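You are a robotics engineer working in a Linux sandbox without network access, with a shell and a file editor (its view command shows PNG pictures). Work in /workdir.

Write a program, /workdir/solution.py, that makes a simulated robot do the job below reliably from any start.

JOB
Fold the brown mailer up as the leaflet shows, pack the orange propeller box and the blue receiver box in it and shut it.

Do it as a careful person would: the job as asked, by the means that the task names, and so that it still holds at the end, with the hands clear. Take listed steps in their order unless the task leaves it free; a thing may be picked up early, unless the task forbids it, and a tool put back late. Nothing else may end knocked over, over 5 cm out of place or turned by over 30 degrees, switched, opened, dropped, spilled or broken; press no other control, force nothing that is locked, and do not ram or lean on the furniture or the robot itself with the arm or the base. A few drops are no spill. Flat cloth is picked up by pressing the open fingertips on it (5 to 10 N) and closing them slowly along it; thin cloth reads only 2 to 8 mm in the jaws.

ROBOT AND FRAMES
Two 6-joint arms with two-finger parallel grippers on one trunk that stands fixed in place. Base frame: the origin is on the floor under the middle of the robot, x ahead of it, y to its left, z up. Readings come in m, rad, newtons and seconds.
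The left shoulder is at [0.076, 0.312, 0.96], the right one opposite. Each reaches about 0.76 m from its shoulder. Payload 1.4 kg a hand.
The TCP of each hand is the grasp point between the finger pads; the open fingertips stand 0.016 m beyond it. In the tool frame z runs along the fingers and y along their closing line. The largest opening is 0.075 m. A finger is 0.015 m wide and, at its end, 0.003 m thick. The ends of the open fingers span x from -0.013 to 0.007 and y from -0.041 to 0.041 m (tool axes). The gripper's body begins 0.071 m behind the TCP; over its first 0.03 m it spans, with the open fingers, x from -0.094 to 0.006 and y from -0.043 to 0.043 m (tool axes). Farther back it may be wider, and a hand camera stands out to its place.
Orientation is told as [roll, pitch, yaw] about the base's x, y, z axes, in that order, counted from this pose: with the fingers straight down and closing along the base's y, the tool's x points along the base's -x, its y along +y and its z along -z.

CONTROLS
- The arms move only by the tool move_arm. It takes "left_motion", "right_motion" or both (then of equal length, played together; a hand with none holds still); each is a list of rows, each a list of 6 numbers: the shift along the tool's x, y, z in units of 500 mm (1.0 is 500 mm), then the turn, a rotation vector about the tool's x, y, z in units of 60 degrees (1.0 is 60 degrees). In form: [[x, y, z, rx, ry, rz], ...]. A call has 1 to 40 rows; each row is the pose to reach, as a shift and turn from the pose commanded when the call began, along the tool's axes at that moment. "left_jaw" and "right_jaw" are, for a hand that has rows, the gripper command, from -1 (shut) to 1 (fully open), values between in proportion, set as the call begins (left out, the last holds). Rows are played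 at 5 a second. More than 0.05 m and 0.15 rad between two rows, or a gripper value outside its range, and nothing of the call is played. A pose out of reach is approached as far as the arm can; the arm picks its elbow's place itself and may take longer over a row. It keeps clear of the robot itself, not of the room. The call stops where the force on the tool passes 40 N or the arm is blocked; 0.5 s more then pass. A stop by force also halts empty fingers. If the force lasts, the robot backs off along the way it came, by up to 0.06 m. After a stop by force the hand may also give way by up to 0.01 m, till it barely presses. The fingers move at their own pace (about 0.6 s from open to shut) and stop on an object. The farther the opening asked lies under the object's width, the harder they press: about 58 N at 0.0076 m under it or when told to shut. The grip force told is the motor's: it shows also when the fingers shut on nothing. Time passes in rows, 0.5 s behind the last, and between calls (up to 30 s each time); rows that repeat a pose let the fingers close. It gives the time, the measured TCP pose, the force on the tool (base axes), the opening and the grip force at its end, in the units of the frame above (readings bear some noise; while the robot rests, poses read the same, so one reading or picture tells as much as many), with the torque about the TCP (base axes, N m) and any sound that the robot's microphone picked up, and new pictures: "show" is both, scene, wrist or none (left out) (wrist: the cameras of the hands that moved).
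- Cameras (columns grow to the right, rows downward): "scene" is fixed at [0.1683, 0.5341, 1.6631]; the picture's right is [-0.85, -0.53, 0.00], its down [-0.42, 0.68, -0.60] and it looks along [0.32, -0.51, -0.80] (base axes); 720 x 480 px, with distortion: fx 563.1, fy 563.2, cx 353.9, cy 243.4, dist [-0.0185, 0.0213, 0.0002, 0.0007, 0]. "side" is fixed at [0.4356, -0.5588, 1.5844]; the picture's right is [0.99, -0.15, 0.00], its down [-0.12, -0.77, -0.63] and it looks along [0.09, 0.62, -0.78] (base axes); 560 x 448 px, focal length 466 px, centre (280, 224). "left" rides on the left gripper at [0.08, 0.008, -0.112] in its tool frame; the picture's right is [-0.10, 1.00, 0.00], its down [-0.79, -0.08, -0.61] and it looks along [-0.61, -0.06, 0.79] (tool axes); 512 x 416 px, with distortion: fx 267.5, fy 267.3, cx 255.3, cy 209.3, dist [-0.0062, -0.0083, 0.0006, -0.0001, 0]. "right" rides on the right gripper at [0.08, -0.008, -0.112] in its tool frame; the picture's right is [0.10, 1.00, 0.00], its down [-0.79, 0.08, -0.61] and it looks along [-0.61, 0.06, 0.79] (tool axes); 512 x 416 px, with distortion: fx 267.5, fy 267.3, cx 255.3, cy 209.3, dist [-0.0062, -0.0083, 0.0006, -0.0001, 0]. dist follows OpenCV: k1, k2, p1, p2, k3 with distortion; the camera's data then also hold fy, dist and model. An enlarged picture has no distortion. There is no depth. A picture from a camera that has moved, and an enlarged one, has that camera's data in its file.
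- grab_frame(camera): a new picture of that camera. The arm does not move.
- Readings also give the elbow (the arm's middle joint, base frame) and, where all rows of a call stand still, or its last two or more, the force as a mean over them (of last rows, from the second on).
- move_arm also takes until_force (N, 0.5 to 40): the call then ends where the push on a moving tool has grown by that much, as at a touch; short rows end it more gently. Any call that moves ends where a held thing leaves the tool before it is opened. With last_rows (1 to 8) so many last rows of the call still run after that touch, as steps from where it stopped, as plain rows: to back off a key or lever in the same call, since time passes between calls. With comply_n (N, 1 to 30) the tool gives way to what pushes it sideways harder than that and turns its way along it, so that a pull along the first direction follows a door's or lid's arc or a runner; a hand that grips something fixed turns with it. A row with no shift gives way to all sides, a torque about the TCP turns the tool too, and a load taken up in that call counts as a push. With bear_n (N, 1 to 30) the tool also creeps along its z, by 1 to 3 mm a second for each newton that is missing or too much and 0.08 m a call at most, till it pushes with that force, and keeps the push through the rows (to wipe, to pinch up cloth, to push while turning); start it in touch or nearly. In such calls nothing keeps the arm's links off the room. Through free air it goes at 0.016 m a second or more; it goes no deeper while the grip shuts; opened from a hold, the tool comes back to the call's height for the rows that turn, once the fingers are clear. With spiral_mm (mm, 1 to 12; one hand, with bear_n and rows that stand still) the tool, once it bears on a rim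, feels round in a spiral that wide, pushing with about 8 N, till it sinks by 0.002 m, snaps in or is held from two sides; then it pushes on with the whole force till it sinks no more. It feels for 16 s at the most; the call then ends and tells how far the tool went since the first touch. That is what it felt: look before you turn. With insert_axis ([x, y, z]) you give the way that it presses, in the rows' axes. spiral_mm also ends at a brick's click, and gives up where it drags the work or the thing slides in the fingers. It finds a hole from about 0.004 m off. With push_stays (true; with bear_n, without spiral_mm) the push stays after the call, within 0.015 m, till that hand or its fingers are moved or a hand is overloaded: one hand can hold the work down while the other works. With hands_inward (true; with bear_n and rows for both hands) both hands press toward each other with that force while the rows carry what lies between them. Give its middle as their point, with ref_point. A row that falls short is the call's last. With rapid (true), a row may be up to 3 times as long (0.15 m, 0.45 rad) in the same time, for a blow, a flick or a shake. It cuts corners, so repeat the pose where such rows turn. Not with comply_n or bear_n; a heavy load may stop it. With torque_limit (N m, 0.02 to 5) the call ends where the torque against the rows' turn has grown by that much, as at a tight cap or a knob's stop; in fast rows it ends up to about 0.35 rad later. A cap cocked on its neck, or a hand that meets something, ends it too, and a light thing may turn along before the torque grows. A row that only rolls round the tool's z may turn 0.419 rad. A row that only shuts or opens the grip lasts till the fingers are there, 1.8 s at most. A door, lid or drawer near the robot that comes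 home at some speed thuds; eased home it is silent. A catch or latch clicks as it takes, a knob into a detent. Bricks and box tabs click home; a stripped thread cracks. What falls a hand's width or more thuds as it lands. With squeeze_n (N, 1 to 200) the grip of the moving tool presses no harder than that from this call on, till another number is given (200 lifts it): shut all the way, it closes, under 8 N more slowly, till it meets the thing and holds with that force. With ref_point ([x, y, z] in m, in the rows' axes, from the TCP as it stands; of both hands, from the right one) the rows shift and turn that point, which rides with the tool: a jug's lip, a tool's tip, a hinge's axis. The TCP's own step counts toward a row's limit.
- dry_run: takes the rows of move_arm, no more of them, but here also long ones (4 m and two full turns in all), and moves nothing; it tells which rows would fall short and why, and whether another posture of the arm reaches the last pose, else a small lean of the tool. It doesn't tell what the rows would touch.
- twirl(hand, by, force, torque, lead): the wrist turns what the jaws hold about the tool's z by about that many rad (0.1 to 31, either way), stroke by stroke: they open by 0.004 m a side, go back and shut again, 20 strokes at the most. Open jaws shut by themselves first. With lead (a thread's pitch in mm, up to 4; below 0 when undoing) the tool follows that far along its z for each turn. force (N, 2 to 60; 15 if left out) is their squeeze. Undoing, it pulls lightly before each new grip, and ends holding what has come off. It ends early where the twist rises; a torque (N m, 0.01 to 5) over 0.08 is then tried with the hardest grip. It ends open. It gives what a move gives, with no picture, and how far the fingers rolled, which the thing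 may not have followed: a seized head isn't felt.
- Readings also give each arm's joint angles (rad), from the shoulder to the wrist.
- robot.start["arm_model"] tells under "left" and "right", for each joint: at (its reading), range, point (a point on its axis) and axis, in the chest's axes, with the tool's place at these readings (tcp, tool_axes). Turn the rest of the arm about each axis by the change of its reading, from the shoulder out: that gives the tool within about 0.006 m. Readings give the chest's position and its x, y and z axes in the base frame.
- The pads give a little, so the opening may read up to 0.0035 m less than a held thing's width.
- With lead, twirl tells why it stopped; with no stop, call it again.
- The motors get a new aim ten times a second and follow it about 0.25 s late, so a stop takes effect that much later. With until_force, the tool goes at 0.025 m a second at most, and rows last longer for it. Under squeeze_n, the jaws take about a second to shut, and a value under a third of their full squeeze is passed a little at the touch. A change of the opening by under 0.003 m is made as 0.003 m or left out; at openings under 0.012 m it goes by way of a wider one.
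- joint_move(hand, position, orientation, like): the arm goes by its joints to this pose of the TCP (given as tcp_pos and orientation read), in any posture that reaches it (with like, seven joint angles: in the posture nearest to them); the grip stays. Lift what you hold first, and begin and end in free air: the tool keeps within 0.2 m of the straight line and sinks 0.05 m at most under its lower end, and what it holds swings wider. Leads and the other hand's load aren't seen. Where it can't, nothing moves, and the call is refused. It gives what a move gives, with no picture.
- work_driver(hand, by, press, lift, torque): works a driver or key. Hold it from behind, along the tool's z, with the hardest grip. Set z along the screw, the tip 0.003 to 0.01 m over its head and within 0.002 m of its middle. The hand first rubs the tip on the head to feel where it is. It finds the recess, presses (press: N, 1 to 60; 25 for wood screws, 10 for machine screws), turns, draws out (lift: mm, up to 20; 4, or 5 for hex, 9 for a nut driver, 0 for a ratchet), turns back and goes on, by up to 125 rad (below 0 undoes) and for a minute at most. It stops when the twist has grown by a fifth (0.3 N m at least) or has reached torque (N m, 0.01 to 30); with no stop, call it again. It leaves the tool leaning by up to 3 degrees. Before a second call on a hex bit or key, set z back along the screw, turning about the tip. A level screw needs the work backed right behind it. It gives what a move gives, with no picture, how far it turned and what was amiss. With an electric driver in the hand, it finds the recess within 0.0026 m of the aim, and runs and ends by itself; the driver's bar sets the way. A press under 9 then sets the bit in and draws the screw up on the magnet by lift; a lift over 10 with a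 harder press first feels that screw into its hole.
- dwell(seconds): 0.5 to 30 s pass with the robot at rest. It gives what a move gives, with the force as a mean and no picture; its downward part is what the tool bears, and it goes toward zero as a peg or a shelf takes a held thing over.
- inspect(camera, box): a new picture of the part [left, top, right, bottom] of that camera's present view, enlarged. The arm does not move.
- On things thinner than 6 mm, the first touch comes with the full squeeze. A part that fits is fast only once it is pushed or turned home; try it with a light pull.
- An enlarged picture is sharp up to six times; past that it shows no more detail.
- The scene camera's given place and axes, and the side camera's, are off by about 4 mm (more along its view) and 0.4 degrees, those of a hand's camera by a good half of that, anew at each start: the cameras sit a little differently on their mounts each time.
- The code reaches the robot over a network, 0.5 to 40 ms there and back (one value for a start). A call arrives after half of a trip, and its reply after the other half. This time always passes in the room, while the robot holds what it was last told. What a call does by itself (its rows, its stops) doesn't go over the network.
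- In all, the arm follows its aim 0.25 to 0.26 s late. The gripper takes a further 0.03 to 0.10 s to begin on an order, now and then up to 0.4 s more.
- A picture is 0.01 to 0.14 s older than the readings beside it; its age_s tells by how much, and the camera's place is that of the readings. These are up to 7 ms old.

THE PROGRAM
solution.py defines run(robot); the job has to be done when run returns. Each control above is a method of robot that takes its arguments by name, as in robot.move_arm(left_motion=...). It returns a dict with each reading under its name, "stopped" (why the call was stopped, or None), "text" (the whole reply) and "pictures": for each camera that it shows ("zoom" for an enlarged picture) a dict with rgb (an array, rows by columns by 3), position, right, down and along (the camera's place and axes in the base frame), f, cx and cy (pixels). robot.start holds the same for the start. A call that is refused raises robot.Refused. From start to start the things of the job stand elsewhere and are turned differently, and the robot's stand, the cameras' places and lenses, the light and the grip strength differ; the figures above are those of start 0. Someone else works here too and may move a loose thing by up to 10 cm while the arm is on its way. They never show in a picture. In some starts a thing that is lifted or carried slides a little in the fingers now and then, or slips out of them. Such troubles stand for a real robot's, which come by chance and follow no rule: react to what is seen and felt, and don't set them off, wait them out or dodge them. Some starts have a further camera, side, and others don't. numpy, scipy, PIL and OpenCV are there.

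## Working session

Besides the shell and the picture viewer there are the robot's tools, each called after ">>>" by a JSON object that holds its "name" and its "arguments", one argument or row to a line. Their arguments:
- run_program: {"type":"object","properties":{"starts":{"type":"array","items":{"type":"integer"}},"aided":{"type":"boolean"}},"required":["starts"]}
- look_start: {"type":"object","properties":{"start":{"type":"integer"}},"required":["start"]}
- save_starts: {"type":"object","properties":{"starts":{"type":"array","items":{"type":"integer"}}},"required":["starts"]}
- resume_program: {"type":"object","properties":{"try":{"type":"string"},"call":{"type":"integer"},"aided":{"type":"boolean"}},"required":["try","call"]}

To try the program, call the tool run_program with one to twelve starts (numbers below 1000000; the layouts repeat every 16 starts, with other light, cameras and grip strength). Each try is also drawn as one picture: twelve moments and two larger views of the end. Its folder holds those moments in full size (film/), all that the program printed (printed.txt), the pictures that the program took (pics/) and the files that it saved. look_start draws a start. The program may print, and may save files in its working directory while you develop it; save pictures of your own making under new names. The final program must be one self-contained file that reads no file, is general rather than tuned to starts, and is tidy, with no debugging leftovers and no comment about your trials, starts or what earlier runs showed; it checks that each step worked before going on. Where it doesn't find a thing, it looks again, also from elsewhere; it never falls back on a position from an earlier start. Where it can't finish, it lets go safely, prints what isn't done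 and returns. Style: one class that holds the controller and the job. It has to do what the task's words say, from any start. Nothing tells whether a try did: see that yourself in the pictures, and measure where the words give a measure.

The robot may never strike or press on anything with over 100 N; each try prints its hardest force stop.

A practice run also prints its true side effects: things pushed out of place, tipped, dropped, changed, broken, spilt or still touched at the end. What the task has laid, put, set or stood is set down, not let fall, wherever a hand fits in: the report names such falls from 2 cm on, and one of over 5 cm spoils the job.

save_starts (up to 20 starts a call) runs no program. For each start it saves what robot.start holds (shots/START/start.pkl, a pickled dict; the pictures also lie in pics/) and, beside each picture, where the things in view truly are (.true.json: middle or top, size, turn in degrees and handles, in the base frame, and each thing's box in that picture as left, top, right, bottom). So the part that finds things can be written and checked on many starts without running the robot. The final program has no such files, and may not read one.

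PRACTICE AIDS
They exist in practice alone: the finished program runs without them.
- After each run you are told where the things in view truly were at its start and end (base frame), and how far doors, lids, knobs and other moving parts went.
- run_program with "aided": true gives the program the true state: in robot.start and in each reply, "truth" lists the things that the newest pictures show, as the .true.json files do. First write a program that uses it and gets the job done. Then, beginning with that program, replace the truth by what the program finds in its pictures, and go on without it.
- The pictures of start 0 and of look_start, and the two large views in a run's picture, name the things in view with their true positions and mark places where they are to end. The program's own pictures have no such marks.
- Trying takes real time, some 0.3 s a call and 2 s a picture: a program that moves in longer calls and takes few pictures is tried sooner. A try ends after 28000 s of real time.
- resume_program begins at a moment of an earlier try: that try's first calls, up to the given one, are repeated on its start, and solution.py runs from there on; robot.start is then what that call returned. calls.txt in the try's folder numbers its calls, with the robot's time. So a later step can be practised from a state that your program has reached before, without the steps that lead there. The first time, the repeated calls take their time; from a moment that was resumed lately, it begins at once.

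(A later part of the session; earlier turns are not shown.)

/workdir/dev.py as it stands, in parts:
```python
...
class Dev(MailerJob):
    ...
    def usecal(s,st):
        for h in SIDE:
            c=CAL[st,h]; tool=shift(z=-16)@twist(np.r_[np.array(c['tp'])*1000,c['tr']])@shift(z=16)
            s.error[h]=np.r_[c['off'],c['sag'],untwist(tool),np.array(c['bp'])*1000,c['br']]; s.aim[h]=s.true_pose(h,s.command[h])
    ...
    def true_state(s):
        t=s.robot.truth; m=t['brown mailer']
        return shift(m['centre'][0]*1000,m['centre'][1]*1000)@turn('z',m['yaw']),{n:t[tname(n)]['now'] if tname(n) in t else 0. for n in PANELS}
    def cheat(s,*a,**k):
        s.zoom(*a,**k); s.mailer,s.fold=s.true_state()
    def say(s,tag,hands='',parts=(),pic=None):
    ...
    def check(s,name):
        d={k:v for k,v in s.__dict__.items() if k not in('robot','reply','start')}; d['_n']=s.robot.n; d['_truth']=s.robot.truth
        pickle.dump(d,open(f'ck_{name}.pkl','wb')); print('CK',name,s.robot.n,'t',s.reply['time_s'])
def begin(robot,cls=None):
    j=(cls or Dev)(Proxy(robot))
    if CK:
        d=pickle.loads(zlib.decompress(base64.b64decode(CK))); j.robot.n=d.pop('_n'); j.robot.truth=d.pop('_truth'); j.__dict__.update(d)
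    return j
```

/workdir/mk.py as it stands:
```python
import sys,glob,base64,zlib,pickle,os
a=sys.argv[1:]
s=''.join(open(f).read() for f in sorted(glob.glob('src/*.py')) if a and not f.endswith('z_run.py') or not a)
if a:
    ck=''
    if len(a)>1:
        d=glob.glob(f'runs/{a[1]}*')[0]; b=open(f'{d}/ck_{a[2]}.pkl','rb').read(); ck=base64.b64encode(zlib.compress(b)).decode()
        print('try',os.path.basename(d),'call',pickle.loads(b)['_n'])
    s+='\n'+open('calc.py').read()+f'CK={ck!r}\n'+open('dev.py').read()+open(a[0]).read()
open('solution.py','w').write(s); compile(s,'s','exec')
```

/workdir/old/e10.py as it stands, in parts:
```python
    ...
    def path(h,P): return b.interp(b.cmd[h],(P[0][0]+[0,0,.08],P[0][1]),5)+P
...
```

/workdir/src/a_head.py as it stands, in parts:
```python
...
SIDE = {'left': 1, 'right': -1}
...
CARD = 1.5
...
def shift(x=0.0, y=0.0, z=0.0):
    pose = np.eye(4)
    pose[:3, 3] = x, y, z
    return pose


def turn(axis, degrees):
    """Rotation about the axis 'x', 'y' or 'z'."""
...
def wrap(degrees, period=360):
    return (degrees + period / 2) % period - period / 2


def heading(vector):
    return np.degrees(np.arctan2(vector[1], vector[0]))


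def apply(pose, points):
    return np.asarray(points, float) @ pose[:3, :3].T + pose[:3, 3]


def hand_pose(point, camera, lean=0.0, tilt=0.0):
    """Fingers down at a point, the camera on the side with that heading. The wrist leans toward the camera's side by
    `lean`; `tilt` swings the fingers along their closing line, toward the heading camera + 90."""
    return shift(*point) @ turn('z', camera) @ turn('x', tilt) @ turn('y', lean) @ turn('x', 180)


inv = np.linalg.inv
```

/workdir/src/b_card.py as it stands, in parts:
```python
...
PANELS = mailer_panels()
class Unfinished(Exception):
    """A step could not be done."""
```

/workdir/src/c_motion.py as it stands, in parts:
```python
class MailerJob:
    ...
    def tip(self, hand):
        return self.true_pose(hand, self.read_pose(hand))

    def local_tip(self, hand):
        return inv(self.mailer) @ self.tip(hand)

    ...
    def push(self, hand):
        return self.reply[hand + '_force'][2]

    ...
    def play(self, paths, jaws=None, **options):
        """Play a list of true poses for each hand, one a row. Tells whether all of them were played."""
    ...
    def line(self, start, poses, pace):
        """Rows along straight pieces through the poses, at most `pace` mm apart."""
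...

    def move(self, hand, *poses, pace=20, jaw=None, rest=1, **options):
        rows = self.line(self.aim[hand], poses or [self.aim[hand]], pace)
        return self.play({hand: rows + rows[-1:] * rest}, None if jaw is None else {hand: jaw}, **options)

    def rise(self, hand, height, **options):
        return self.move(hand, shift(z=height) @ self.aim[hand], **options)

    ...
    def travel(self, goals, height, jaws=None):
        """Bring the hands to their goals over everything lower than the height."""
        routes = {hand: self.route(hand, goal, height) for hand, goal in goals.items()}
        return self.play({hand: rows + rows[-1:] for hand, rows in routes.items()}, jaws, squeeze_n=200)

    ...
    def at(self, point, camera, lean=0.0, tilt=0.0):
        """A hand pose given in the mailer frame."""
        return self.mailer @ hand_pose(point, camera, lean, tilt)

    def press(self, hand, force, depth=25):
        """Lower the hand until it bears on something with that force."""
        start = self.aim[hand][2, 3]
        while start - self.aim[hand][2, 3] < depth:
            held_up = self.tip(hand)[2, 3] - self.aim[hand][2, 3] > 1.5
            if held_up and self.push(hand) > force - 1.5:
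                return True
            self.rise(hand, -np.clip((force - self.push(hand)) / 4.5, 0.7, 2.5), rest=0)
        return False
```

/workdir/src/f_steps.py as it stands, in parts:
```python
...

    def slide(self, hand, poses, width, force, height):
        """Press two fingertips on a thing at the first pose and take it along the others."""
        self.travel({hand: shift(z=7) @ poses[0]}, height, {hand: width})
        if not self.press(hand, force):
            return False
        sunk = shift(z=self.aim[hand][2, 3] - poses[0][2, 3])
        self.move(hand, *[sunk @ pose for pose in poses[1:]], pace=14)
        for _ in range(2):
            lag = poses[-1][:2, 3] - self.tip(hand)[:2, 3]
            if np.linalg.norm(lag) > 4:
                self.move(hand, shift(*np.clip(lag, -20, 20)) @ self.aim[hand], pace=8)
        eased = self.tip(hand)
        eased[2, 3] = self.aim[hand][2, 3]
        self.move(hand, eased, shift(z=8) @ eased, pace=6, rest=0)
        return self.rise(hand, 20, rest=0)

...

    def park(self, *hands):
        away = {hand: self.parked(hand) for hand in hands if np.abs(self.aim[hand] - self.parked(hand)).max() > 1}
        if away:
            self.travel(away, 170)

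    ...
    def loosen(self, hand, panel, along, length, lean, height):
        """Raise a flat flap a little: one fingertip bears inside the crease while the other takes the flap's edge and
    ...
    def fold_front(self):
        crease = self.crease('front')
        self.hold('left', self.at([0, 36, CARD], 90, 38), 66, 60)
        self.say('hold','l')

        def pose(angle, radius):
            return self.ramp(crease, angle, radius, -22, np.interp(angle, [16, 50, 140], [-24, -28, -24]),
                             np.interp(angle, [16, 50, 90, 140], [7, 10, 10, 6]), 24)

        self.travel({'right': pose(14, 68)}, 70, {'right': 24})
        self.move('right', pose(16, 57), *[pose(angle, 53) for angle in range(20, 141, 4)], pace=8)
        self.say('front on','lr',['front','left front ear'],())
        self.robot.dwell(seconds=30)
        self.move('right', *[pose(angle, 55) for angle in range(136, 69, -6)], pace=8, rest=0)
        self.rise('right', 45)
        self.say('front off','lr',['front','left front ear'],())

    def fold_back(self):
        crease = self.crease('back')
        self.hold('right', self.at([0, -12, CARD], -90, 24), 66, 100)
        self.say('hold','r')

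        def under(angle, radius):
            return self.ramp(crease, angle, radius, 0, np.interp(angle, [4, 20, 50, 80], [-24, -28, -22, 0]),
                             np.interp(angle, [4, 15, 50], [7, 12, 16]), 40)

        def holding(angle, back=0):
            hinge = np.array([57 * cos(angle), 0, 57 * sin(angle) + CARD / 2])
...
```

>>> {"name": "run_program", "arguments": {
  "starts": [2],
  "aided": true
}}

```text
start 2: the program ran to its end; ended at 43 s after 51 calls; force stops 0; side effects: none; picture: runs/029_start2/film.png
truly, at the start (base frame, m): brown mailer middle [0.392, -0.06, 0.741], turned -84.0 degrees; orange propeller box middle [0.579, 0.179, 0.748], turned 143.0 degrees; brown mailer inside top [0.396, -0.06, 0.742], turned -84.0 degrees; blue receiver box middle [0.53, -0.328, 0.748], turned -76.0 degrees; arm middle [0.406, 0.555, 0.763], turned -140.0 degrees; gold thumb nut middle [0.459, 0.546, 0.768], turned -90.0 degrees; top deck middle [0.459, 0.6, 0.766], turned -90.0 degrees; carbon bottom plate middle [0.459, 0.6, 0.754], turned -90.0 degrees; scrap tray middle [0.469, 0.345, 0.755], turned -90.0 degrees; arm middle [0.512, 0.555, 0.763], turned -40.0 degrees; arm middle [0.406, 0.645, 0.763], turned 140.0 degrees; gold thumb nut middle [0.459, 0.654, 0.768], turned -90.0 degrees; quadcopter motor middle [0.334, -0.57, 0.754], turned 30.0 degrees; quadcopter motor middle [0.334, -0.635, 0.754], turned -50.0 degrees; yellow flight battery middle [0.409, -0.565, 0.75], turned -78.0 degrees; arm middle [0.512, 0.645, 0.763], turned 40.0 degrees
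truly, at the end (base frame, m): brown mailer middle [0.392, -0.06, 0.741], turned -82.0 degrees; orange propeller box middle [0.579, 0.179, 0.748], turned 143.0 degrees; brown mailer inside top [0.396, -0.06, 0.742], turned -82.0 degrees; blue receiver box middle [0.53, -0.328, 0.748], turned -76.0 degrees; brown mailer back wall middle [0.47, -0.049, 0.741], turned to 0.0 degrees (shut 90.0, open 0.0); brown mailer front wall middle [0.313, -0.071, 0.741], turned to 0.1 degrees (shut 90.0, open 0.0); brown mailer left outer wall middle [0.375, 0.053, 0.741], turned to 0.0 degrees (shut 90.0, open 0.0); brown mailer right outer wall middle [0.408, -0.174, 0.741], turned to 0.0 degrees (shut 90.0, open 0.0); brown mailer left back ear middle [0.454, 0.055, 0.741], turned to 0.0 degrees (shut 90.0, open 0.0); brown mailer left front ear middle [0.3, 0.033, 0.741], turned to 0.0 degrees (shut 90.0, open 0.0); brown mailer right back ear middle [0.483, -0.154, 0.741], turned to 0.0 degrees (shut 90.0, open 0.0); brown mailer right front ear middle [0.329, -0.176, 0.741], turned to 0.0 degrees (shut 90.0, open 0.0); brown mailer left wall top middle [0.371, 0.084, 0.741], turned to -0.0 degrees (shut 90.0, open 0.0); brown mailer right wall top middle [0.412, -0.204, 0.741], turned to -0.0 degrees (shut 90.0, open 0.0); brown mailer lid middle [0.548, -0.038, 0.741], turned to 0.0 degrees (shut 90.0, open 0.0); brown mailer left inner wall middle [0.367, 0.113, 0.741], turned to -0.0 degrees (shut 90.0, open 0.0)
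truly, parts that move: brown mailer right inner wall turns from 90 (shut) to 0 (open) degrees: -0 at the start, -0 to -0 on the way, -0 at the end; brown mailer right front ear turns from 90 (shut) to 0 (open) degrees: -0 at the start, -0 to -0 on the way, 0 at the end; brown mailer right wall top turns from 90 (shut) to 0 (open) degrees: -0 at the start, -0 to -0 on the way, -0 at the end; brown mailer right outer wall turns from 90 (shut) to 0 (open) degrees: -0 at the start, -0 to -0 on the way, 0 at the end; brown mailer left inner wall turns from 90 (shut) to 0 (open) degrees: -0 at the start, -0 to -0 on the way, -0 at the end; brown mailer right back ear turns from 90 (shut) to 0 (open) degrees: 0 at the start, 0 to 0 on the way, 0 at the end; brown mailer left wall top turns from 90 (shut) to 0 (open) degrees: -0 at the start, -0 to -0 on the way, -0 at the end; brown mailer back wall turns from 90 (shut) to 0 (open) degrees: -0 at the start, -0 to -0 on the way, 0 at the end
4 above r [-2.4 -1.3 10.4] e [-2.4 -1.3  1.4] F [-1.  2. -0.] w 69.9
11 press r [-0.6 -0.6  6. ] e [-0.6 -0.6  3.6] F [-1.  3.  8.] w 69.9
[-0.03, -0.02, 0.04] [  0.3  -0.  -57.3]
13 rot 10 r [ 0.3 -4.2  6.4] e [ 0.3 -4.2  4. ] F [ 0. -3.  2.] w 69.9 [0.0] [0. 0.] 0 0
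[-5.  2. -8.] [  1.   -0.  -57.3] -81
15 rot 20 r [ 0.5 -2.9  6.3] e [ 0.5 -2.9  3.9] F [2. 1. 4.] w 69.9 [0.0] [0. 0.] 1 0
[  1.   2. -11.] [  0.6  -0.1 -57.3] -71
17 rot 30 r [-0.   0.7  6. ] e [-0.   0.7  3.6] F [-1. -0.  6.] w 69.9 [0.0] [0. 0.] 1 0
[ -4.   1. -12.] [ -0.1   0.  -57.3] -61
20 above r [ 0.6  0.  10.4] e [0.6 0.  1.4] F [-1. -1.  0.] w 69.9
27 press r [ 0.2 -0.5  5. ] e [ 0.2 -0.5  6.5] F [ 1. -1. 12.] w 69.9
[-0.02, 0.0, 0.06] [  0.4   0.  -57.3]
29 rot 10 r [-1.2  0.6  5. ] e [-1.2  0.6  6.5] F [ 2. -0. 10.] w 69.9 [0.0] [-0. -0.] 0 0
[  7.   9. -26.] [ -0.1   0.1 -57.3] -82
31 rot 20 r [-1.7  2.4  5.2] e [-1.7  2.4  6.7] F [ 1.  2. 12.] w 69.9 [0.0] [-0. -0.] 0 0
[ -6.  -1. -25.] [ -0.7   0.1 -57.3] -72
33 rot 30 r [-2.3  3.5  5.1] e [-2.3  3.5  6.6] F [-2.  3. 13.] w 69.9 [0.1] [-0. -0.] 0 0
[-16.  -5. -20.] [ -0.9   0.1 -57.3] -62
36 above r [-0.3  1.  10.1] e [-0.3  1.   1.1] F [ 0. -2. -0.] w 69.9
44 press r [-0.8 -0.5  4.3] e [-0.8 -0.5 10.6] F [-1.  3. 19.] w 69.9
[-0.26, 0.04, 0.08] [  0.2   0.  -57.3]
46 rot 10 r [-1.  -3.6  4.4] e [-1.  -3.6 10.8] F [ 1.  0. 16.] w 69.9 [0.1] [-0. -0.] 0 0
[ -8.  -7. -42.] [  0.8  -0.  -57.3] -83
48 rot 20 r [-0.6 -1.7  4.1] e [-0.6 -1.7 10.4] F [ 2.  1. 17.] w 69.9 [0.1] [-0. -0.] 0 0
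[ 11.   9. -39.] [  0.2  -0.1 -57.3] -73
50 rot 30 r [-1.2  0.6  4.3] e [-1.2  0.6 10.6] F [ 1.  2. 16.] w 69.9 [0.1] [-0. -0.] 0 0
[  2.   9. -41.] [ -0.2   0.  -57.3] -63
```

```bash
cd /workdir; cat > x1.py <<'E'
def run(robot):
    j=begin(robot); j.usecal(2); j.mailer,j.fold=j.true_state()
    j.park('left','right'); h='right'
    for (x,y),cam,w in (((78,79.5),0,46),((80,0),0,72),((86,52),-45,72),((114,48),-90,46),((0,0),-90,0),((0,0),-90,70)):
        j.cheat()
        j.travel({h:j.at([x,y,9],cam)},60,{h:w})
        j.press(h,10); j.say(f'press {x} {y}','r'); z=j.aim[h][2,3]
        for a in (10,20):
            j.move(h,j.at([x,y,z],cam-a) if x else j.at([a*2*(1 if w else -1),0,z],cam),pace=10); j.say(f'rot {a}','r',['front'],()); print(np.array(j.reply[h+'_moment'])*100,round(heading(j.local_tip(h)[:,0])))
        j.rise(h,20)
E
python mk.py x1.py
```

```text
(no output)
```

>>> {"name": "run_program", "arguments": {
  "starts": [2],
  "aided": true
}}

```text
start 2: the program ran to its end; ended at 71 s after 85 calls; force stops 0; side effects: none; picture: runs/030_start2/film.png
truly, at the start (base frame, m): brown mailer middle [0.392, -0.06, 0.741], turned -84.0 degrees; orange propeller box middle [0.579, 0.179, 0.748], turned 143.0 degrees; brown mailer inside top [0.396, -0.06, 0.742], turned -84.0 degrees; blue receiver box middle [0.53, -0.328, 0.748], turned -76.0 degrees; arm middle [0.406, 0.555, 0.763], turned -140.0 degrees; gold thumb nut middle [0.459, 0.546, 0.768], turned -90.0 degrees; top deck middle [0.459, 0.6, 0.766], turned -90.0 degrees; carbon bottom plate middle [0.459, 0.6, 0.754], turned -90.0 degrees; scrap tray middle [0.469, 0.345, 0.755], turned -90.0 degrees; arm middle [0.512, 0.555, 0.763], turned -40.0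 degrees; arm middle [0.406, 0.645, 0.763], turned 140.0 degrees; gold thumb nut middle [0.459, 0.654, 0.768], turned -90.0 degrees; quadcopter motor middle [0.334, -0.57, 0.754], turned 30.0 degrees; quadcopter motor middle [0.334, -0.635, 0.754], turned -50.0 degrees; yellow flight battery middle [0.409, -0.565, 0.75], turned -78.0 degrees; arm middle [0.512, 0.645, 0.763], turned 40.0 degrees
truly, at the end (base frame, m): brown mailer middle [0.409, -0.052, 0.741], turned -95.0 degrees; orange propeller box middle [0.579, 0.179, 0.748], turned 143.0 degrees; brown mailer inside top [0.413, -0.052, 0.742], turned -95.0 degrees; blue receiver box middle [0.53, -0.328, 0.748], turned -76.0 degrees; brown mailer back wall middle [0.489, -0.059, 0.741], turned to 0.0 degrees (shut 90.0, open 0.0); brown mailer front wall middle [0.33, -0.045, 0.741], turned to 0.2 degrees (shut 90.0, open 0.0); brown mailer right outer wall middle [0.399, -0.166, 0.741], turned to 0.2 degrees (shut 90.0, open 0.0); brown mailer right back ear middle [0.477, -0.164, 0.741], turned to 0.3 degrees (shut 90.0, open 0.0); brown mailer right front ear middle [0.322, -0.15, 0.741], turned to 0.0 degrees (shut 90.0, open 0.0); brown mailer right wall top middle [0.396, -0.197, 0.741], turned to 0.5 degrees (shut 90.0, open 0.0); brown mailer left outer wall middle [0.42, 0.062, 0.741], turned to 0.1 degrees (shut 90.0, open 0.0); brown mailer left back ear middle [0.497, 0.046, 0.741], turned to 0.1 degrees (shut 90.0, open 0.0); brown mailer left front ear middle [0.342, 0.061, 0.741], turned to 0.0 degrees (shut 90.0, open 0.0); brown mailer right inner wall middle [0.393, -0.226, 0.742], turned to -0.0 degrees (shut 90.0, open 0.0); brown mailer lid middle [0.566, -0.066, 0.741], turned to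 -0.0 degrees (shut 90.0, open 0.0); brown mailer left wall top middle [0.423, 0.093, 0.741], turned to -0.1 degrees (shut 90.0, open 0.0)
truly, parts that move: brown mailer right inner wall turns from 90 (shut) to 0 (open) degrees: -0 at the start, -0 to -0 on the way, -0 at the end; brown mailer right front ear turns from 90 (shut) to 0 (open) degrees: -0 at the start, -0 to -0 on the way, 0 at the end; brown mailer right wall top turns from 90 (shut) to 0 (open) degrees: -0 at the start, -0 to 0.7 on the way, 0.5 at the end; brown mailer right outer wall turns from 90 (shut) to 0 (open) degrees: -0 at the start, -0.1 to 0.2 on the way, 0.2 at the end; brown mailer left inner wall turns from 90 (shut) to 0 (open) degrees: -0 at the start, -0 to -0 on the way, -0 at the end; brown mailer right back ear turns from 90 (shut) to 0 (open) degrees: 0 at the start, 0 to 0.3 on the way, 0.3 at the end; brown mailer left wall top turns from 90 (shut) to 0 (open) degrees: -0 at the start, -0.1 to -0 on the way, -0.1 at the end; brown mailer back wall turns from 90 (shut) to 0 (open) degrees: -0 at the start, -0 to -0 on the way, 0 at the end
11 press 78 79.5 r [78.4 78.   5.5] e [ 0.4 -1.5  5.6] F [-0. -1. 10.] w 46.0
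13 rot 10 r [76.  77.9  5.5] e [-2.  -1.6  5.6] F [-1. -3.  8.] w 46.0 [-0.0] [0. 0.] 0 0
[  0. -15.   2.] -10
15 rot 20 r [73.3 79.2  5.7] e [-4.7 -0.3  5.8] F [-2. -1.  8.] w 46.0 [-0.0] [0. 0.] 0 0
[ -4. -12.   7.] -20
24 press 80 0 r [82.1 -1.5  5.6] e [ 2.1 -1.5  4.5] F [ 0. -3.  9.] w 71.8
26 rot 10 r [78.3 -1.2  5.7] e [-1.7 -1.2  4.7] F [-1. -3.  8.] w 71.8 [0.0] [ 0. -0.] 0 0
[ -2. -16.   7.] -9
28 rot 20 r [74.5  0.7  5.8] e [-5.5  0.7  4.8] F [-3. -3. 10.] w 71.8 [0.0] [ 1. -0.] -1 0
[-10. -34.  11.] -19
37 press 86 52 r [85.9 51.1  5.4] e [-0.1 -0.9  5.5] F [ 0. -3.  9.] w 71.8
39 rot 10 r [84.6 53.3  5.6] e [-1.4  1.3  5.7] F [-1. -2.  7.] w 71.8 [0.1] [-2.  4.] -2 0
[-17. -14.   8.] -55
41 rot 20 r [84.1 54.6  5.9] e [-1.9  2.6  6. ] F [-2.  4. 10.] w 71.8 [0.1] [-3.  8.] -5 0
[ 3. 10. 23.] -64
50 press 114 48 r [114.1  48.7   5.6] e [0.1 0.7 4.8] F [-0.  2. 10.] w 46.0
52 rot 10 r [113.5  46.7   5.8] e [-0.5 -1.3  5. ] F [0. 0. 8.] w 46.0 [0.1] [-4.  7.] -4 0
[ 0.  0. 10.] -99
54 rot 20 r [113.2  49.4   5.8] e [-0.8  1.4  5. ] F [1. 3. 9.] w 46.0 [0.1] [-5.  9.] -5 0
[-17.   8.  17.] -109
66 press 0 0 r [-0.1 -1.1  5.1] e [-0.1 -1.1  7.2] F [ 2. -1. 11.] w 0.0
68 rot 10 r [-4.2 -2.8  5.1] e [15.8 -2.8  7.1] F [ 6. -1. 12.] w 0.0 [0.1] [0. 0.] 0 0
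[-9. -3. -9.] -89
70 rot 20 r [-17.9  -4.4   5.7] e [22.1 -4.4  7.8] F [ 5.  2. 10.] w 0.0 [0.1] [-10.  -1.] -1 0
[-14.   0.  -1.] -89
80 press 0 0 r [-0.4 -0.3  5.5] e [-0.4 -0.3  6.2] F [-1.  2.  9.] w 69.9
82 rot 10 r [3.6 0.3 7.3] e [-16.4   0.3   8. ] F [-6. -0. 12.] w 69.2 [0.1] [0. 0.] 0 0
[-40.   9.   2.] -91
84 rot 20 r [17.5  1.4  8. ] e [-22.5   1.4   8.7] F [-7.  0. 13.] w 69.2 [0.2] [10.  1.] 1 0
[-41.   9.   1.] -91
```

```bash
cd /workdir; python - <<'E'
s=open('src/c_motion.py').read()
i=s.index('    def move(self'); j=s.index('    def rise(')
s=s[:i]+'''    def glide(self, ways, pace=20, rest=1, jaws=None, **options):
        """Move each hand along straight pieces through its poses, then let it rest for some rows."""
        rows = {hand: self.line(self.aim[hand], poses, pace) for hand, poses in ways.items()}
        return self.play({hand: path + path[-1:] * rest for hand, path in rows.items()}, jaws, **options)

    def move(self, hand, *poses, jaw=None, **options):
        return self.glide({hand: poses or [self.aim[hand]]}, jaws=None if jaw is None else {hand: jaw}, **options)

'''+s[j:]
i=s.index('    def press(')
s=s[:i]+'''    def press(self, hands, force, depth=25):
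        """Lower the hands until each bears on something with that force."""
        floor = {hand: self.aim[hand][2, 3] - depth for hand in hands}
        while True:
            hands = [hand for hand in hands
                     if self.tip(hand)[2, 3] - self.aim[hand][2, 3] < 2.2 or self.push(hand) < force - 1.5]
            if not hands or any(self.aim[hand][2, 3] < floor[hand] for hand in hands):
                return not hands
            self.glide({hand: [shift(z=-np.clip((force - self.push(hand)) / 3, 1, 3)) @ self.aim[hand]]
                        for hand in hands}, rest=0)

'''
open('src/c_motion.py','w').write(s)
s=open('src/f_steps.py').read()
i=s.index('    def slide(self'); j=s.index('    def park(')
s=s[:i]+'''    def slide(self, tracks):
        """Press the shut fingertips on a thing at the first point of each hand's track and draw it along the rest."""
        poses = {}
        for hand, track in tracks.items():
            camera = SIDE[hand] * (90 + np.clip((track[:, 0].min() - 270) / 3, 0, 50))
            poses[hand] = [hand_pose(point, camera, 30) for point in track]
        self.travel({hand: shift(z=7) @ poses[hand][0] for hand in poses}, 60, dict.fromkeys(poses, 0))
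        if self.press(list(poses), 6):
            sunk = {hand: shift(z=self.aim[hand][2, 3] - tracks[hand][0, 2]) for hand in poses}
            rows = {hand: [sunk[hand] @ pose for pose in poses[hand][1:] + poses[hand][-1:]] for hand in poses}
            self.play(rows)
            lags = {hand: np.clip(tracks[hand][-1, :2] - self.tip(hand)[:2, 3], -20, 20) for hand in poses}
            self.glide({hand: [shift(*lags[hand]) @ self.aim[hand]] for hand in poses}, 10)
        eased = {hand: shift(*self.tip(hand)[:2, 3] - self.aim[hand][:2, 3]) @ self.aim[hand] for hand in poses}
        self.glide({hand: [pose, shift(z=10) @ pose, shift(z=45) @ pose] for hand, pose in eased.items()}, 12, rest=0)

    def places_toward(self, goal, pivot, share, count):
        """Poses of the mailer on a share of the way to the goal, turning about the pivot."""
        way = apply(goal, pivot) - apply(self.mailer, pivot)
        swing = wrap(heading(goal[:, 0]) - heading(self.mailer[:, 0]))
        return [shift(*way * min(1, 2 * k if share < 1 else k)) @ self.mailer @ shift(*pivot) @ turn('z', swing * k)
                @ inv(shift(*pivot)) for k in np.linspace(0, share, count)]

    def off_place(self, goal):
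        off = inv(goal) @ self.mailer
        return np.hypot(*off[:2, 3]) > 15 or abs(heading(off[:, 0])) > 6

    def slide_blank(self, goal):
        """Draw and turn the flat blank with both hands to a pose in which both arms can work on it."""
        card = np.zeros((420, 440), np.uint8)
        for *_, outline in PANELS.values():
            cv2.fillPoly(card, [np.round(outline[:, :2] + [220, 130]).astype(np.int32)], 1)
        rows, columns = np.nonzero(cv2.distanceTransform(card, cv2.DIST_L2, 3)[::10, ::10] > 18)
        spots = np.c_[columns * 10 - 220, rows * 10 - 130, np.full(len(rows), CARD)]
        for _ in range(8):
            if not self.off_place(goal):
                return
            swing = abs(wrap(heading(goal[:, 0]) - heading(self.mailer[:, 0])))
            for share in np.array([1, 0.6, 0.3]) / np.ceil(swing / 65 + 0.01):
                places = self.places_toward(goal, [0, 48, 0], share, 18)
                tracks = np.stack([apply(place, spots) for place in places], 1)
                usable = {hand: tracks[(tracks[..., 0].min(1) > max(265, self.mat[0] + 5)) &
                                       (np.hypot(tracks[..., 0] - 60, tracks[..., 1] - 300 * side).max(1) < 570)]
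                          for hand, side in SIDE.items()}
                apart = usable['left'][:, None, ::4] - usable['right'][None, :, ::4]
                score = np.minimum(apart[..., 1].min(2), 230) - 0.2 * np.abs(apart[..., 0]).max(2)
                if score.size and score.max() > 130:
                    left, right = np.unravel_index(score.argmax(), score.shape)
                    self.slide({'left': usable['left'][left], 'right': usable['right'][right]})
                    break
            else:
                raise Unfinished('the blank lies out of reach')
            self.look()
        raise Unfinished('the blank would not slide into place')

'''+s[j:]
s=s.replace('self.press(hand, ','self.press([hand], ')
s=s.replace("90, 38), 66, 60)","90, 38), 20, 60)").replace("-90, 24), 66, 100)","-90, 24), 20, 100)")
open('src/f_steps.py','w').write(s)
E
cat > x1.py <<'E'
class D(Dev):
    def look(s,hand=None): s.cheat((0,50,0),250); print('look',s.mailer[:2,3],round(heading(s.mailer[:,0])),s.reply['time_s'])
def run(robot):
    j=begin(robot,D); j.usecal(2); j.mailer,j.fold=j.true_state(); j.mat=(265,-85)
    j.park('left','right')
    j.slide_blank(shift(395,-90)); j.check('placed')
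    j.park('left'); j.loosen('right','front',-25,57.2,15,60); j.say('loose','',['front'],()); j.park('right'); j.cheat()
    j.loosen('left','tuck',0,52.8,15,60); j.say('loose','',['tuck','lid','back'],((0,200,0),100)); j.cheat(); j.check('loose')
    j.fold_front(); j.rise('left',30); j.park('left'); j.cheat(); j.check('front')
    j.fold_back(); j.check('back')
E
python mk.py x1.py
```

```text
(no output)
```

>>> {"name": "run_program", "arguments": {
  "starts": [2],
  "aided": true
}}

```text
start 2: the program ran to its end; ended at 298 s after 158 calls; force stops 0; side effects: none; picture: runs/031_start2/film.png
truly, at the start (base frame, m): brown mailer middle [0.392, -0.06, 0.741], turned -84.0 degrees; orange propeller box middle [0.579, 0.179, 0.748], turned 143.0 degrees; brown mailer inside top [0.396, -0.06, 0.742], turned -84.0 degrees; blue receiver box middle [0.53, -0.328, 0.748], turned -76.0 degrees; arm middle [0.406, 0.555, 0.763], turned -140.0 degrees; gold thumb nut middle [0.459, 0.546, 0.768], turned -90.0 degrees; top deck middle [0.459, 0.6, 0.766], turned -90.0 degrees; carbon bottom plate middle [0.459, 0.6, 0.754], turned -90.0 degrees; scrap tray middle [0.469, 0.345, 0.755], turned -90.0 degrees; arm middle [0.512, 0.555, 0.763], turned -40.0 degrees; arm middle [0.406, 0.645, 0.763], turned 140.0 degrees; gold thumb nut middle [0.459, 0.654, 0.768], turned -90.0 degrees; quadcopter motor middle [0.334, -0.57, 0.754], turned 30.0 degrees; quadcopter motor middle [0.334, -0.635, 0.754], turned -50.0 degrees; yellow flight battery middle [0.409, -0.565, 0.75], turned -78.0 degrees; arm middle [0.512, 0.645, 0.763], turned 40.0 degrees
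truly, at the end (base frame, m): brown mailer middle [0.397, -0.154, 0.756], turned -3.0 degrees; orange propeller box middle [0.579, 0.179, 0.748], turned 143.0 degrees; blue receiver box middle [0.53, -0.328, 0.748], turned -76.0 degrees; brown mailer front wall middle [0.395, -0.196, 0.798], turned to 87.8 degrees (shut 90.0, open 0.0); brown mailer right front ear middle [0.5, -0.206, 0.798], turned to -12.1 degrees (shut 90.0, open 0.0); brown mailer left front ear middle [0.29, -0.195, 0.798], turned to -12.1 degrees (shut 90.0, open 0.0); brown mailer right outer wall middle [0.511, -0.16, 0.756], turned to 0.2 degrees (shut 90.0, open 0.0); brown mailer left outer wall middle [0.283, -0.148, 0.756], turned to 0.2 degrees (shut 90.0, open 0.0); brown mailer back wall middle [0.401, -0.077, 0.741], turned to 17.2 degrees (shut 90.0, open 0.0); brown mailer right wall top middle [0.542, -0.162, 0.756], turned to -0.0 degrees (shut 90.0, open 0.0); brown mailer left wall top middle [0.252, -0.146, 0.756], turned to -0.0 degrees (shut 90.0, open 0.0); brown mailer right back ear middle [0.507, -0.085, 0.741], turned to 0.1 degrees (shut 90.0, open 0.0); brown mailer left back ear middle [0.296, -0.073, 0.741], turned to 0.3 degrees (shut 90.0, open 0.0); brown mailer right inner wall middle [0.572, -0.164, 0.756], turned to -0.0 degrees (shut 90.0, open 0.0); brown mailer left inner wall middle [0.222, -0.144, 0.756], turned to -0.0 degrees (shut 90.0, open 0.0); brown mailer lid middle [0.405, -0.006, 0.766], turned to 30.3 degrees (shut 90.0, open 0.0)
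truly, parts that move: brown mailer right inner wall turns from 90 (shut) to 0 (open) degrees: -0 at the start, -0 to -0 on the way, -0 at the end; brown mailer right front ear turns from 90 (shut) to 0 (open) degrees: -0 at the start, -25.9 to 0.1 on the way, -12.1 at the end; brown mailer right wall top turns from 90 (shut) to 0 (open) degrees: -0 at the start, -0 to -0 on the way, -0 at the end; brown mailer right outer wall turns from 90 (shut) to 0 (open) degrees: -0 at the start, -0 to 0.3 on the way, 0.2 at the end; brown mailer left inner wall turns from 90 (shut) to 0 (open) degrees: -0 at the start, -0 to 0.1 on the way, -0 at the end; brown mailer right back ear turns from 90 (shut) to 0 (open) degrees: 0 at the start, 0 to 0.1 on the way, 0.1 at the end; brown mailer left wall top turns from 90 (shut) to 0 (open) degrees: -0 at the start, -0.1 to 0.6 on the way, -0 at the end; brown mailer left outer wall turns from 90 (shut) to 0 (open) degrees: -0 at the start, -0.1 to 0.3 on the way, 0.2 at the end
 loosen 18 l [ -0.7 231.4  12.6] e [-0.7  0.5 10.7] F [-2.  0. 22.] w 61.9
107 loosen 20 l [ -0.5 231.5  14.4] e [-0.5  1.  11.4] F [-1. -1. 21.] w 61.6
108 loosen 22 l [ -0.2 232.   15.7] e [-0.2  2.1 11.9] F [-3. -2. 21.] w 58.9
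109 loosen 25 l [  1.1 226.8  12.5] e [ 1.1 -2.6  7.9] F [-1. -5. 17.] w 36.5
112 loose [9.1, 0.0, -0.0] [1. 6.] 0 0
CK loose 113 t 166.7
119 hold l [-1.  35.6  3.6] e [-1.  -0.4  6.7] F [-1.  5. 13.] w 19.8
WARN 121 ['right'] {'gap': 2.87, 'shelf': 74.7, 'slack': 0.79}
122 front on l [-0.9 35.1  3.7] e [-0.9 -0.9  6.9] F [-1.  5. 13.] w 19.8 r [-22.3  -6.7  33.9] e [-1.6 -9.7 -1.1] F [-2. -7.  7.] w 24.3 [146.4, -17.2] [ 1. -1.] 0 0
WARN 124 ['right'] {'gap': 3.47, 'shelf': 77.28, 'slack': 0.84}
126 front off l [-0.6 34.8  3.8] e [-0.6 -1.2  6.9] F [-2.  5. 11.] w 19.8 r [-20.2 -55.2  93.5] e [-0.3 -0.5 -1.4] F [-0. -1.  0.] w 23.9 [88.6, -12.2] [ 1. -2.] 0 0
CK front 129 t 228.2
133 hold r [  0.1 -12.1   5.9] e [ 0.1 -0.1  5.4] F [-2. -3. 14.] w 20.1
135 under l [ -0.3 249.5  19.1] e [-1.8  1.   1.2] F [ 1.  1. -0.] w 39.5 [0.0, -0.0, 9.1, 0.3] [-0.  1.] 0 0
137 lift l [  0.9 227.3  65.4] e [-1.7  9.7 -3.8] F [0. 3. 0.] w 39.9 [5.4, 8.8, 22.0, 0.3] [-0.  1.] 0 0
139 lift l [  1.5 155.9 144.8] e [-1.8  2.6 -0.6] F [-1.  2. -0.] w 39.5 [18.1, 37.2, 19.4, 0.3] [-0.  1.] 0 0
141 lift l [  2.3  72.  175.2] e [-1.   7.7  0.3] F [-4.  4. -1.] w 39.5 [39.0, 48.5, 18.1, 0.3] [-0.  1.] 0 0
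WARN 142 ['left'] {'gap': 0.37, 'shelf': 132.59, 'slack': 0.24}
143 down l [  2.4  72.  175.6] e [ 2.4 11.1 45.8] F [-2.  2.  0.] w 39.5 r [  0.1 -12.    5.9] e [0.1 0.  5.4] F [-1. -3. 14.] w 20.1 [39.0, 48.5, 18.1, 0.3] [-0.  1.] 0 0
WARN 145 ['left'] {'gap': 1.72, 'shelf': 131.42, 'slack': 0.3}
146 pinch l [  2.5  57.7 176.3] e [ 2.5 18.5 46.8] F [-2.  4. -0.] w 1.1 r [  0.2 -11.9   5.9] e [0.2 0.1 5.4] F [-1. -2. 15.] w 20.1 [44.2, 65.7, -18.6, 0.3] [-0.  1.] 0 0
WARN 147 ['right'] {'gap': 1.01, 'shelf': 183.99, 'slack': 1.07}
WARN 148 ['right'] {'gap': 2.1, 'shelf': 178.89, 'slack': 0.7}
150 over l [  3.   31.7 169. ] e [ 3.  10.9 46.9] F [ 3. -3.  1.] w 1.1 [27.0, 53.6, 8.2, 0.3] [ -0. -88.] 0 0
152 over l [  3.4  20.9 159.3] e [ 3.4 12.3 47.4] F [-2.  3.  2.] w 1.1 [18.3, 63.2, 8.1, 0.3] [  -1. -101.] -1 1
155 back l [  2.5  85.8 172. ] e [ 2.5  9.1 44.7] F [ 2. -2. -1.] w 1.1 [23.0, 37.8, 4.3, 0.3] [ -1. -69.] 0 6
158 off l [-16.3 116.4 259.5] e [ 3.5 12.  43.5] F [-1. -0. -1.] w 45.2 [17.2, 30.3, 2.0, 0.3] [ -2. -66.] 0 17
CK back 158 t 297.9
```

```bash
cd /workdir; d=$(ls -d runs/* | tail -1); head -42 $d/printed.txt | cut -c1-150
```

```text
look [373. -73.] -54 18.5
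look [435. -76.] -28 31.9
look [ 429. -100.] -23 45.1
look [ 427. -106.] -21 58.0
look [420. -91.] -12 70.8
look [406. -89.] -6 83.4
look [400. -88.] -3 95.0
CK placed 68 t 95.0
76 loosen 2 r [-25.8 -77.7   6.3] e [-0.8  0.3  5.1] F [-2. -3. 19.] w 66.1
77 loosen 5 r [-25.7 -77.4   8. ] e [-0.7  0.5  6.2] F [-3. -4. 19.] w 66.1
78 loosen 8 r [-25.9 -77.    9. ] e [-0.9  0.8  6.6] F [-2. -3. 22.] w 66.1
79 loosen 10 r [-26.  -76.5  10.9] e [-1.   1.1  7.3] F [-2. -3. 23.] w 65.7
80 loosen 12 r [-25.6 -76.1  12.5] e [-0.6  1.1  7.6] F [-2. -1. 24.] w 65.7
81 loosen 15 r [-25.5 -75.4  13.9] e [-0.5  1.5  7.7] F [-2.  0. 22.] w 65.7
82 loosen 18 r [-24.9 -76.4  15.5] e [0.1 0.  8.1] F [-1.  0. 21.] w 63.5
83 loosen 20 r [-24.9 -76.1  17. ] e [ 0.1 -0.1  8.7] F [-2.  0. 21.] w 63.1
84 loosen 22 r [-24.5 -75.3  18.1] e [0.5 0.2 9.1] F [-2.  1. 22.] w 62.7
85 loosen 25 r [-24.4 -75.8  19.3] e [ 0.6 -0.9  9.3] F [-0.  3. 19.] w 59.7
86 loosen 28 r [-23.7 -73.5  17.1] e [1.3 0.7 6.5] F [-1.  5. 15.] w 42.6
89 loose [10.7] [ 0. -4.] 0 0
100 loosen 2 l [ -1.4 231.7   3.7] e [-1.4 -0.8  7.3] F [-3.  4. 17.] w 64.6
101 loosen 5 l [ -1.4 231.5   4.9] e [-1.4 -0.8  8.2] F [-3.  3. 21.] w 64.6
102 loosen 8 l [ -1.3 231.3   6.3] e [-1.3 -0.9  8.7] F [-3.  3. 20.] w 64.2
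103 loosen 10 l [ -1.5 231.9   8.1] e [-1.5 -0.   9.8] F [-3.  2. 22.] w 62.7
104 loosen 12 l [ -1.4 231.5   9.2] e [-1.4 -0.2  9.9] F [-3.  1. 24.] w 62.3
105 loosen 15 l [ -1.1 231.1  10.7] e [-1.1 -0.2  9.9] F [-2.  0. 23.] w 61.9
106 loosen 18 l [ -0.7 231.4  12.6] e [-0.7  0.5 10.7] F [-2.  0. 22.] w 61.9
107 loosen 20 l [ -0.5 231.5  14.4] e [-0.5  1.  11.4] F [-1. -1. 21.] w 61.6
108 loosen 22 l [ -0.2 232.   15.7] e [-0.2  2.1 11.9] F [-3. -2. 21.] w 58.9
109 loosen 25 l [  1.1 226.8  12.5] e [ 1.1 -2.6  7.9] F [-1. -5. 17.] w 36.5
112 loose [9.1, 0.0, -0.0] [1. 6.] 0 0
CK loose 113 t 166.7
119 hold l [-1.  35.6  3.6] e [-1.  -0.4  6.7] F [-1.  5. 13.] w 19.8
WARN 121 ['right'] {'gap': 2.87, 'shelf': 74.7, 'slack': 0.79}
122 front on l [-0.9 35.1  3.7] e [-0.9 -0.9  6.9] F [-1.  5. 13.] w 19.8 r [-22.3  -6.7  33.9] e [-1.6 -9.7 -1.1] F [-2. -7.  7.] w 24.3 [146.4, -17.
WARN 124 ['right'] {'gap': 3.47, 'shelf': 77.28, 'slack': 0.84}
126 front off l [-0.6 34.8  3.8] e [-0.6 -1.2  6.9] F [-2.  5. 11.] w 19.8 r [-20.2 -55.2  93.5] e [-0.3 -0.5 -1.4] F [-0. -1.  0.] w 23.9 [88.6, -12.
CK front 129 t 228.2
133 hold r [  0.1 -12.1   5.9] e [ 0.1 -0.1  5.4] F [-2. -3. 14.] w 20.1
135 under l [ -0.3 249.5  19.1] e [-1.8  1.   1.2] F [ 1.  1. -0.] w 39.5 [0.0, -0.0, 9.1, 0.3] [-0.  1.] 0 0
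137 lift l [  0.9 227.3  65.4] e [-1.7  9.7 -3.8] F [0. 3. 0.] w 39.9 [5.4, 8.8, 22.0, 0.3] [-0.  1.] 0 0
139 lift l [  1.5 155.9 144.8] e [-1.8  2.6 -0.6] F [-1.  2. -0.] w 39.5 [18.1, 37.2, 19.4, 0.3] [-0.  1.] 0 0
```

```bash
cd /workdir; cat > x1.py <<'E'
def run(robot):
    j=begin(robot); j.usecal(2); j.mailer,j.fold=j.true_state(); j.mat=(265,-85)
    j.park('left','right'); H=list(SIDE); sw=1
    def stroke(tag,spots,lean,force,ang,pivot=(0,0,0),cams=None,w=0):
        j.cheat(); M=j.mailer
        pl=[M@shift(*pivot)@turn('z',a)@inv(shift(*pivot)) for a in np.linspace(0,ang,15)]
        P={h:[hand_pose(apply(p,spots[h]),SIDE[h]*120,lean) if not(cams and h in cams) else p@hand_pose(spots[h],cams[h],lean) for p in pl] for h in H}
        j.travel({h:shift(z=8)@P[h][0] for h in H},50,dict.fromkeys(H,w)); j.press(H,force); j.say(tag,'lr')
        j.play({h:[shift(z=j.aim[h][2,3]-P[h][0][2,3])@p for p in P[h]+P[h][-1:]] for h in H}); j.say(f' {ang}','lr',['front'],((0,0,0),200))
        j.glide({h:[shift(z=3)@j.tip(h),shift(z=40)@j.tip(h)] for h in H},10)
    A={'left':(-175,0,1.5),'right':(175,0,1.5)}
    stroke('far lean30 f6',A,30,6,30)
    stroke('far lean30 f12',A,30,12,-30)
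    stroke('far lean10 f6',A,10,6,30)
    stroke('far lean0 f10',A,0,10,-30)
    stroke('pin+edge',{'left':(-40,0,1.5),'right':(175,-56,0)},20,5,30,(-40,0,0),{'right':0})
E
python mk.py x1.py
```

```text
(no output)
```

>>> {"name": "run_program", "arguments": {
  "starts": [2],
  "aided": true
}}

```text
start 2: the program crashed; ended at 64 s after 52 calls; force stops 1, the hardest at 40 N; side effects: spares mailer is still touched; picture: runs/032_start2/film.png
truly, at the start (base frame, m): brown mailer middle [0.392, -0.06, 0.741], turned -84.0 degrees; orange propeller box middle [0.579, 0.179, 0.748], turned 143.0 degrees; brown mailer inside top [0.396, -0.06, 0.742], turned -84.0 degrees; blue receiver box middle [0.53, -0.328, 0.748], turned -76.0 degrees; arm middle [0.406, 0.555, 0.763], turned -140.0 degrees; gold thumb nut middle [0.459, 0.546, 0.768], turned -90.0 degrees; top deck middle [0.459, 0.6, 0.766], turned -90.0 degrees; carbon bottom plate middle [0.459, 0.6, 0.754], turned -90.0 degrees; scrap tray middle [0.469, 0.345, 0.755], turned -90.0 degrees; arm middle [0.512, 0.555, 0.763], turned -40.0 degrees; arm middle [0.406, 0.645, 0.763], turned 140.0 degrees; gold thumb nut middle [0.459, 0.654, 0.768], turned -90.0 degrees; quadcopter motor middle [0.334, -0.57, 0.754], turned 30.0 degrees; quadcopter motor middle [0.334, -0.635, 0.754], turned -50.0 degrees; yellow flight battery middle [0.409, -0.565, 0.75], turned -78.0 degrees; arm middle [0.512, 0.645, 0.763], turned 40.0 degrees
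truly, at the end (base frame, m): brown mailer middle [0.402, -0.058, 0.741], turned -80.0 degrees; orange propeller box middle [0.579, 0.179, 0.748], turned 143.0 degrees; brown mailer inside top [0.406, -0.057, 0.742], turned -80.0 degrees; blue receiver box middle [0.53, -0.328, 0.748], turned -76.0 degrees; brown mailer right inner wall middle [0.432, -0.231, 0.741], turned to 0.3 degrees (shut 90.0, open 0.0); brown mailer right wall top middle [0.427, -0.201, 0.741], turned to -0.3 degrees (shut 90.0, open 0.0); brown mailer left outer wall middle [0.382, 0.055, 0.741], turned to 0.0 degrees (shut 90.0, open 0.0); brown mailer right front ear middle [0.343, -0.175, 0.741], turned to 0.0 degrees (shut 90.0, open 0.0); brown mailer right outer wall middle [0.421, -0.171, 0.741], turned to 0.0 degrees (shut 90.0, open 0.0); brown mailer front wall middle [0.324, -0.072, 0.741], turned to 0.1 degrees (shut 90.0, open 0.0); brown mailer back wall middle [0.48, -0.044, 0.741], turned to 0.0 degrees (shut 90.0, open 0.0); brown mailer left front ear middle [0.307, 0.033, 0.741], turned to 0.1 degrees (shut 90.0, open 0.0); brown mailer left wall top middle [0.376, 0.085, 0.741], turned to -0.2 degrees (shut 90.0, open 0.0); brown mailer left back ear middle [0.46, 0.06, 0.741], turned to 0.1 degrees (shut 90.0, open 0.0); brown mailer left inner wall middle [0.371, 0.115, 0.741], turned to 0.2 degrees (shut 90.0, open 0.0); brown mailer right back ear middle [0.496, -0.148, 0.741], turned to 0.1 degrees (shut 90.0, open 0.0)
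truly, parts that move: brown mailer right inner wall turns from 90 (shut) to 0 (open) degrees: -0 at the start, -0 to 0.4 on the way, 0.3 at the end; brown mailer right front ear turns from 90 (shut) to 0 (open) degrees: -0 at the start, -0 to -0 on the way, 0 at the end; brown mailer right wall top turns from 90 (shut) to 0 (open) degrees: -0 at the start, -0.3 to -0 on the way, -0.3 at the end; brown mailer right outer wall turns from 90 (shut) to 0 (open) degrees: -0 at the start, -0.1 to -0 on the way, 0 at the end; brown mailer left inner wall turns from 90 (shut) to 0 (open) degrees: -0 at the start, -0 to 1 on the way, 0.2 at the end; brown mailer right back ear turns from 90 (shut) to 0 (open) degrees: 0 at the start, 0 to 0.1 on the way, 0.1 at the end; brown mailer left wall top turns from 90 (shut) to 0 (open) degrees: -0 at the start, -0.9 to -0 on the way, -0.2 at the end; brown mailer left outer wall turns from 90 (shut) to 0 (open) degrees: -0 at the start, -0 to 0.1 on the way, 0 at the end
75.4   0.5   6.8] e [0.4 0.5 2.3] F [ 2. -2.  8.] w 0.0
STOP 11 stopped in row 15 (right hand): the force on the tool passed its limit at 40 N (the readings are from after the stop); the commanded pose is now the m
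12  30 l [-157.3  -61.1    6.3] e [0. 0. 0.] F [-1. -1.  0.] w 0.0 r [165.   19.5   7.2] e [0. 0. 0.] F [1. 0. 2.] w 0.0 [0.0] [-6.  1.] 6 0
19 far lean30 f12 l [-175.8   -1.5    4.2] e [-0.8 -1.5  2.6] F [-7. -3. 18.] w 0.0 r [174.3   3.    5.9] e [-0.7  3.   2.5] F [ 2. -6. 17.] w 0.0
21  -30 l [-175.4    9.1    1.2] e [-23.8 -78.4  -0.4] F [-10. -12.  30.] w 0.0 r [160.2 -59.9   6.9] e [ 8.6 27.6  3.5] F [3. 3. 4.] w 0.0 [0.0] [ 3. -8.] -4 0
31 far lean10 f6 l [-174.4   -1.6    4.1] e [ 0.6 -1.6  2.5] F [-0. -1.  7.] w 0.0 r [175.6   2.9   5.1] e [0.6 2.9 2.8] F [-1. -1. 19.] w 0.0
33  30 l [-150.9  -74.     4.6] e [ 0.6 13.5  2.9] F [-0.  3.  6.] w 0.0 r [161.   67.2   5.7] e [  9.5 -20.3   3.3] F [ 2. -6.  8.] w 0.0 [0.1] [-1.  1.] 16 0
41 far lean0 f10 l [-175.8   -1.9    3.3] e [-0.8 -1.9  5. ] F [ 1. -1. 11.] w 0.0 r [177.2   2.2   5.2] e [2.2 2.2 4.3] F [-2. -1. 10.] w 0.0
43  -30 l [-166.6   65.3    3.7] e [-15.  -22.2   5.4] F [-2. -5.  7.] w 0.0 r [165.2 -43.2   3.9] e [13.6 44.3  3. ] F [ 2.  6. 15.] w 0.0 [0.1] [1. 8.] -13 0
52 pin+edge l [-40.5  -1.8   4.2] e [-0.5 -1.8  3.1] F [-1.  0.  6.] w 0.0 r [176.8 -51.3   4.2] e [1.8 4.7 2.3] F [ 1. -1. 18.] w 0.0
WARN 53 ['left', 'right'] {'gap': 999.0, 'shelf': 148.18, 'slack': -0.08}
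Traceback (most recent call last):
  File "solution.py", line 568, in run
    stroke('pin+edge',{'left':(-40,0,1.5),'right':(175,-56,0)},20,5,30,(-40,0,0),{'right':0})
    ~~~~~~^^^^^^^^^^^^^^^^^^^^^^^^^^^^^^^^^^^^^^^^^^^^^^^^^^^^^^^^^^^^^^^^^^^^^^^^^^^^^^^^^^^
  File "solution.py", line 561, in stroke
    j.play({h:[shift(z=j.aim[h][2,3]-P[h][0][2,3])@p for p in P[h]+P[h][-1:]] for h in H}); j.say(f' {ang}','lr',['front'],((0,0,0),200))
    ~~~~~~^^^^^^^^^^^^^^^^^^^^^^^^^^^^^^^^^^^^^^^^^^^^^^^^^^^^^^^^^^^^^^^^^^^^^^^^^^^^^^^^
  File "solution.py", line 520, in play
    return MailerJob.play(s,paths,jaws,**o)
           ~~~~~~~~~~~~~~^^^^^^^^^^^^^^^^^^
  File "solution.py", line 206, in play
    raise Unfinished(f'the {hand} arm cannot reach')
<run_path>.Unfinished: the right arm cannot reach
```

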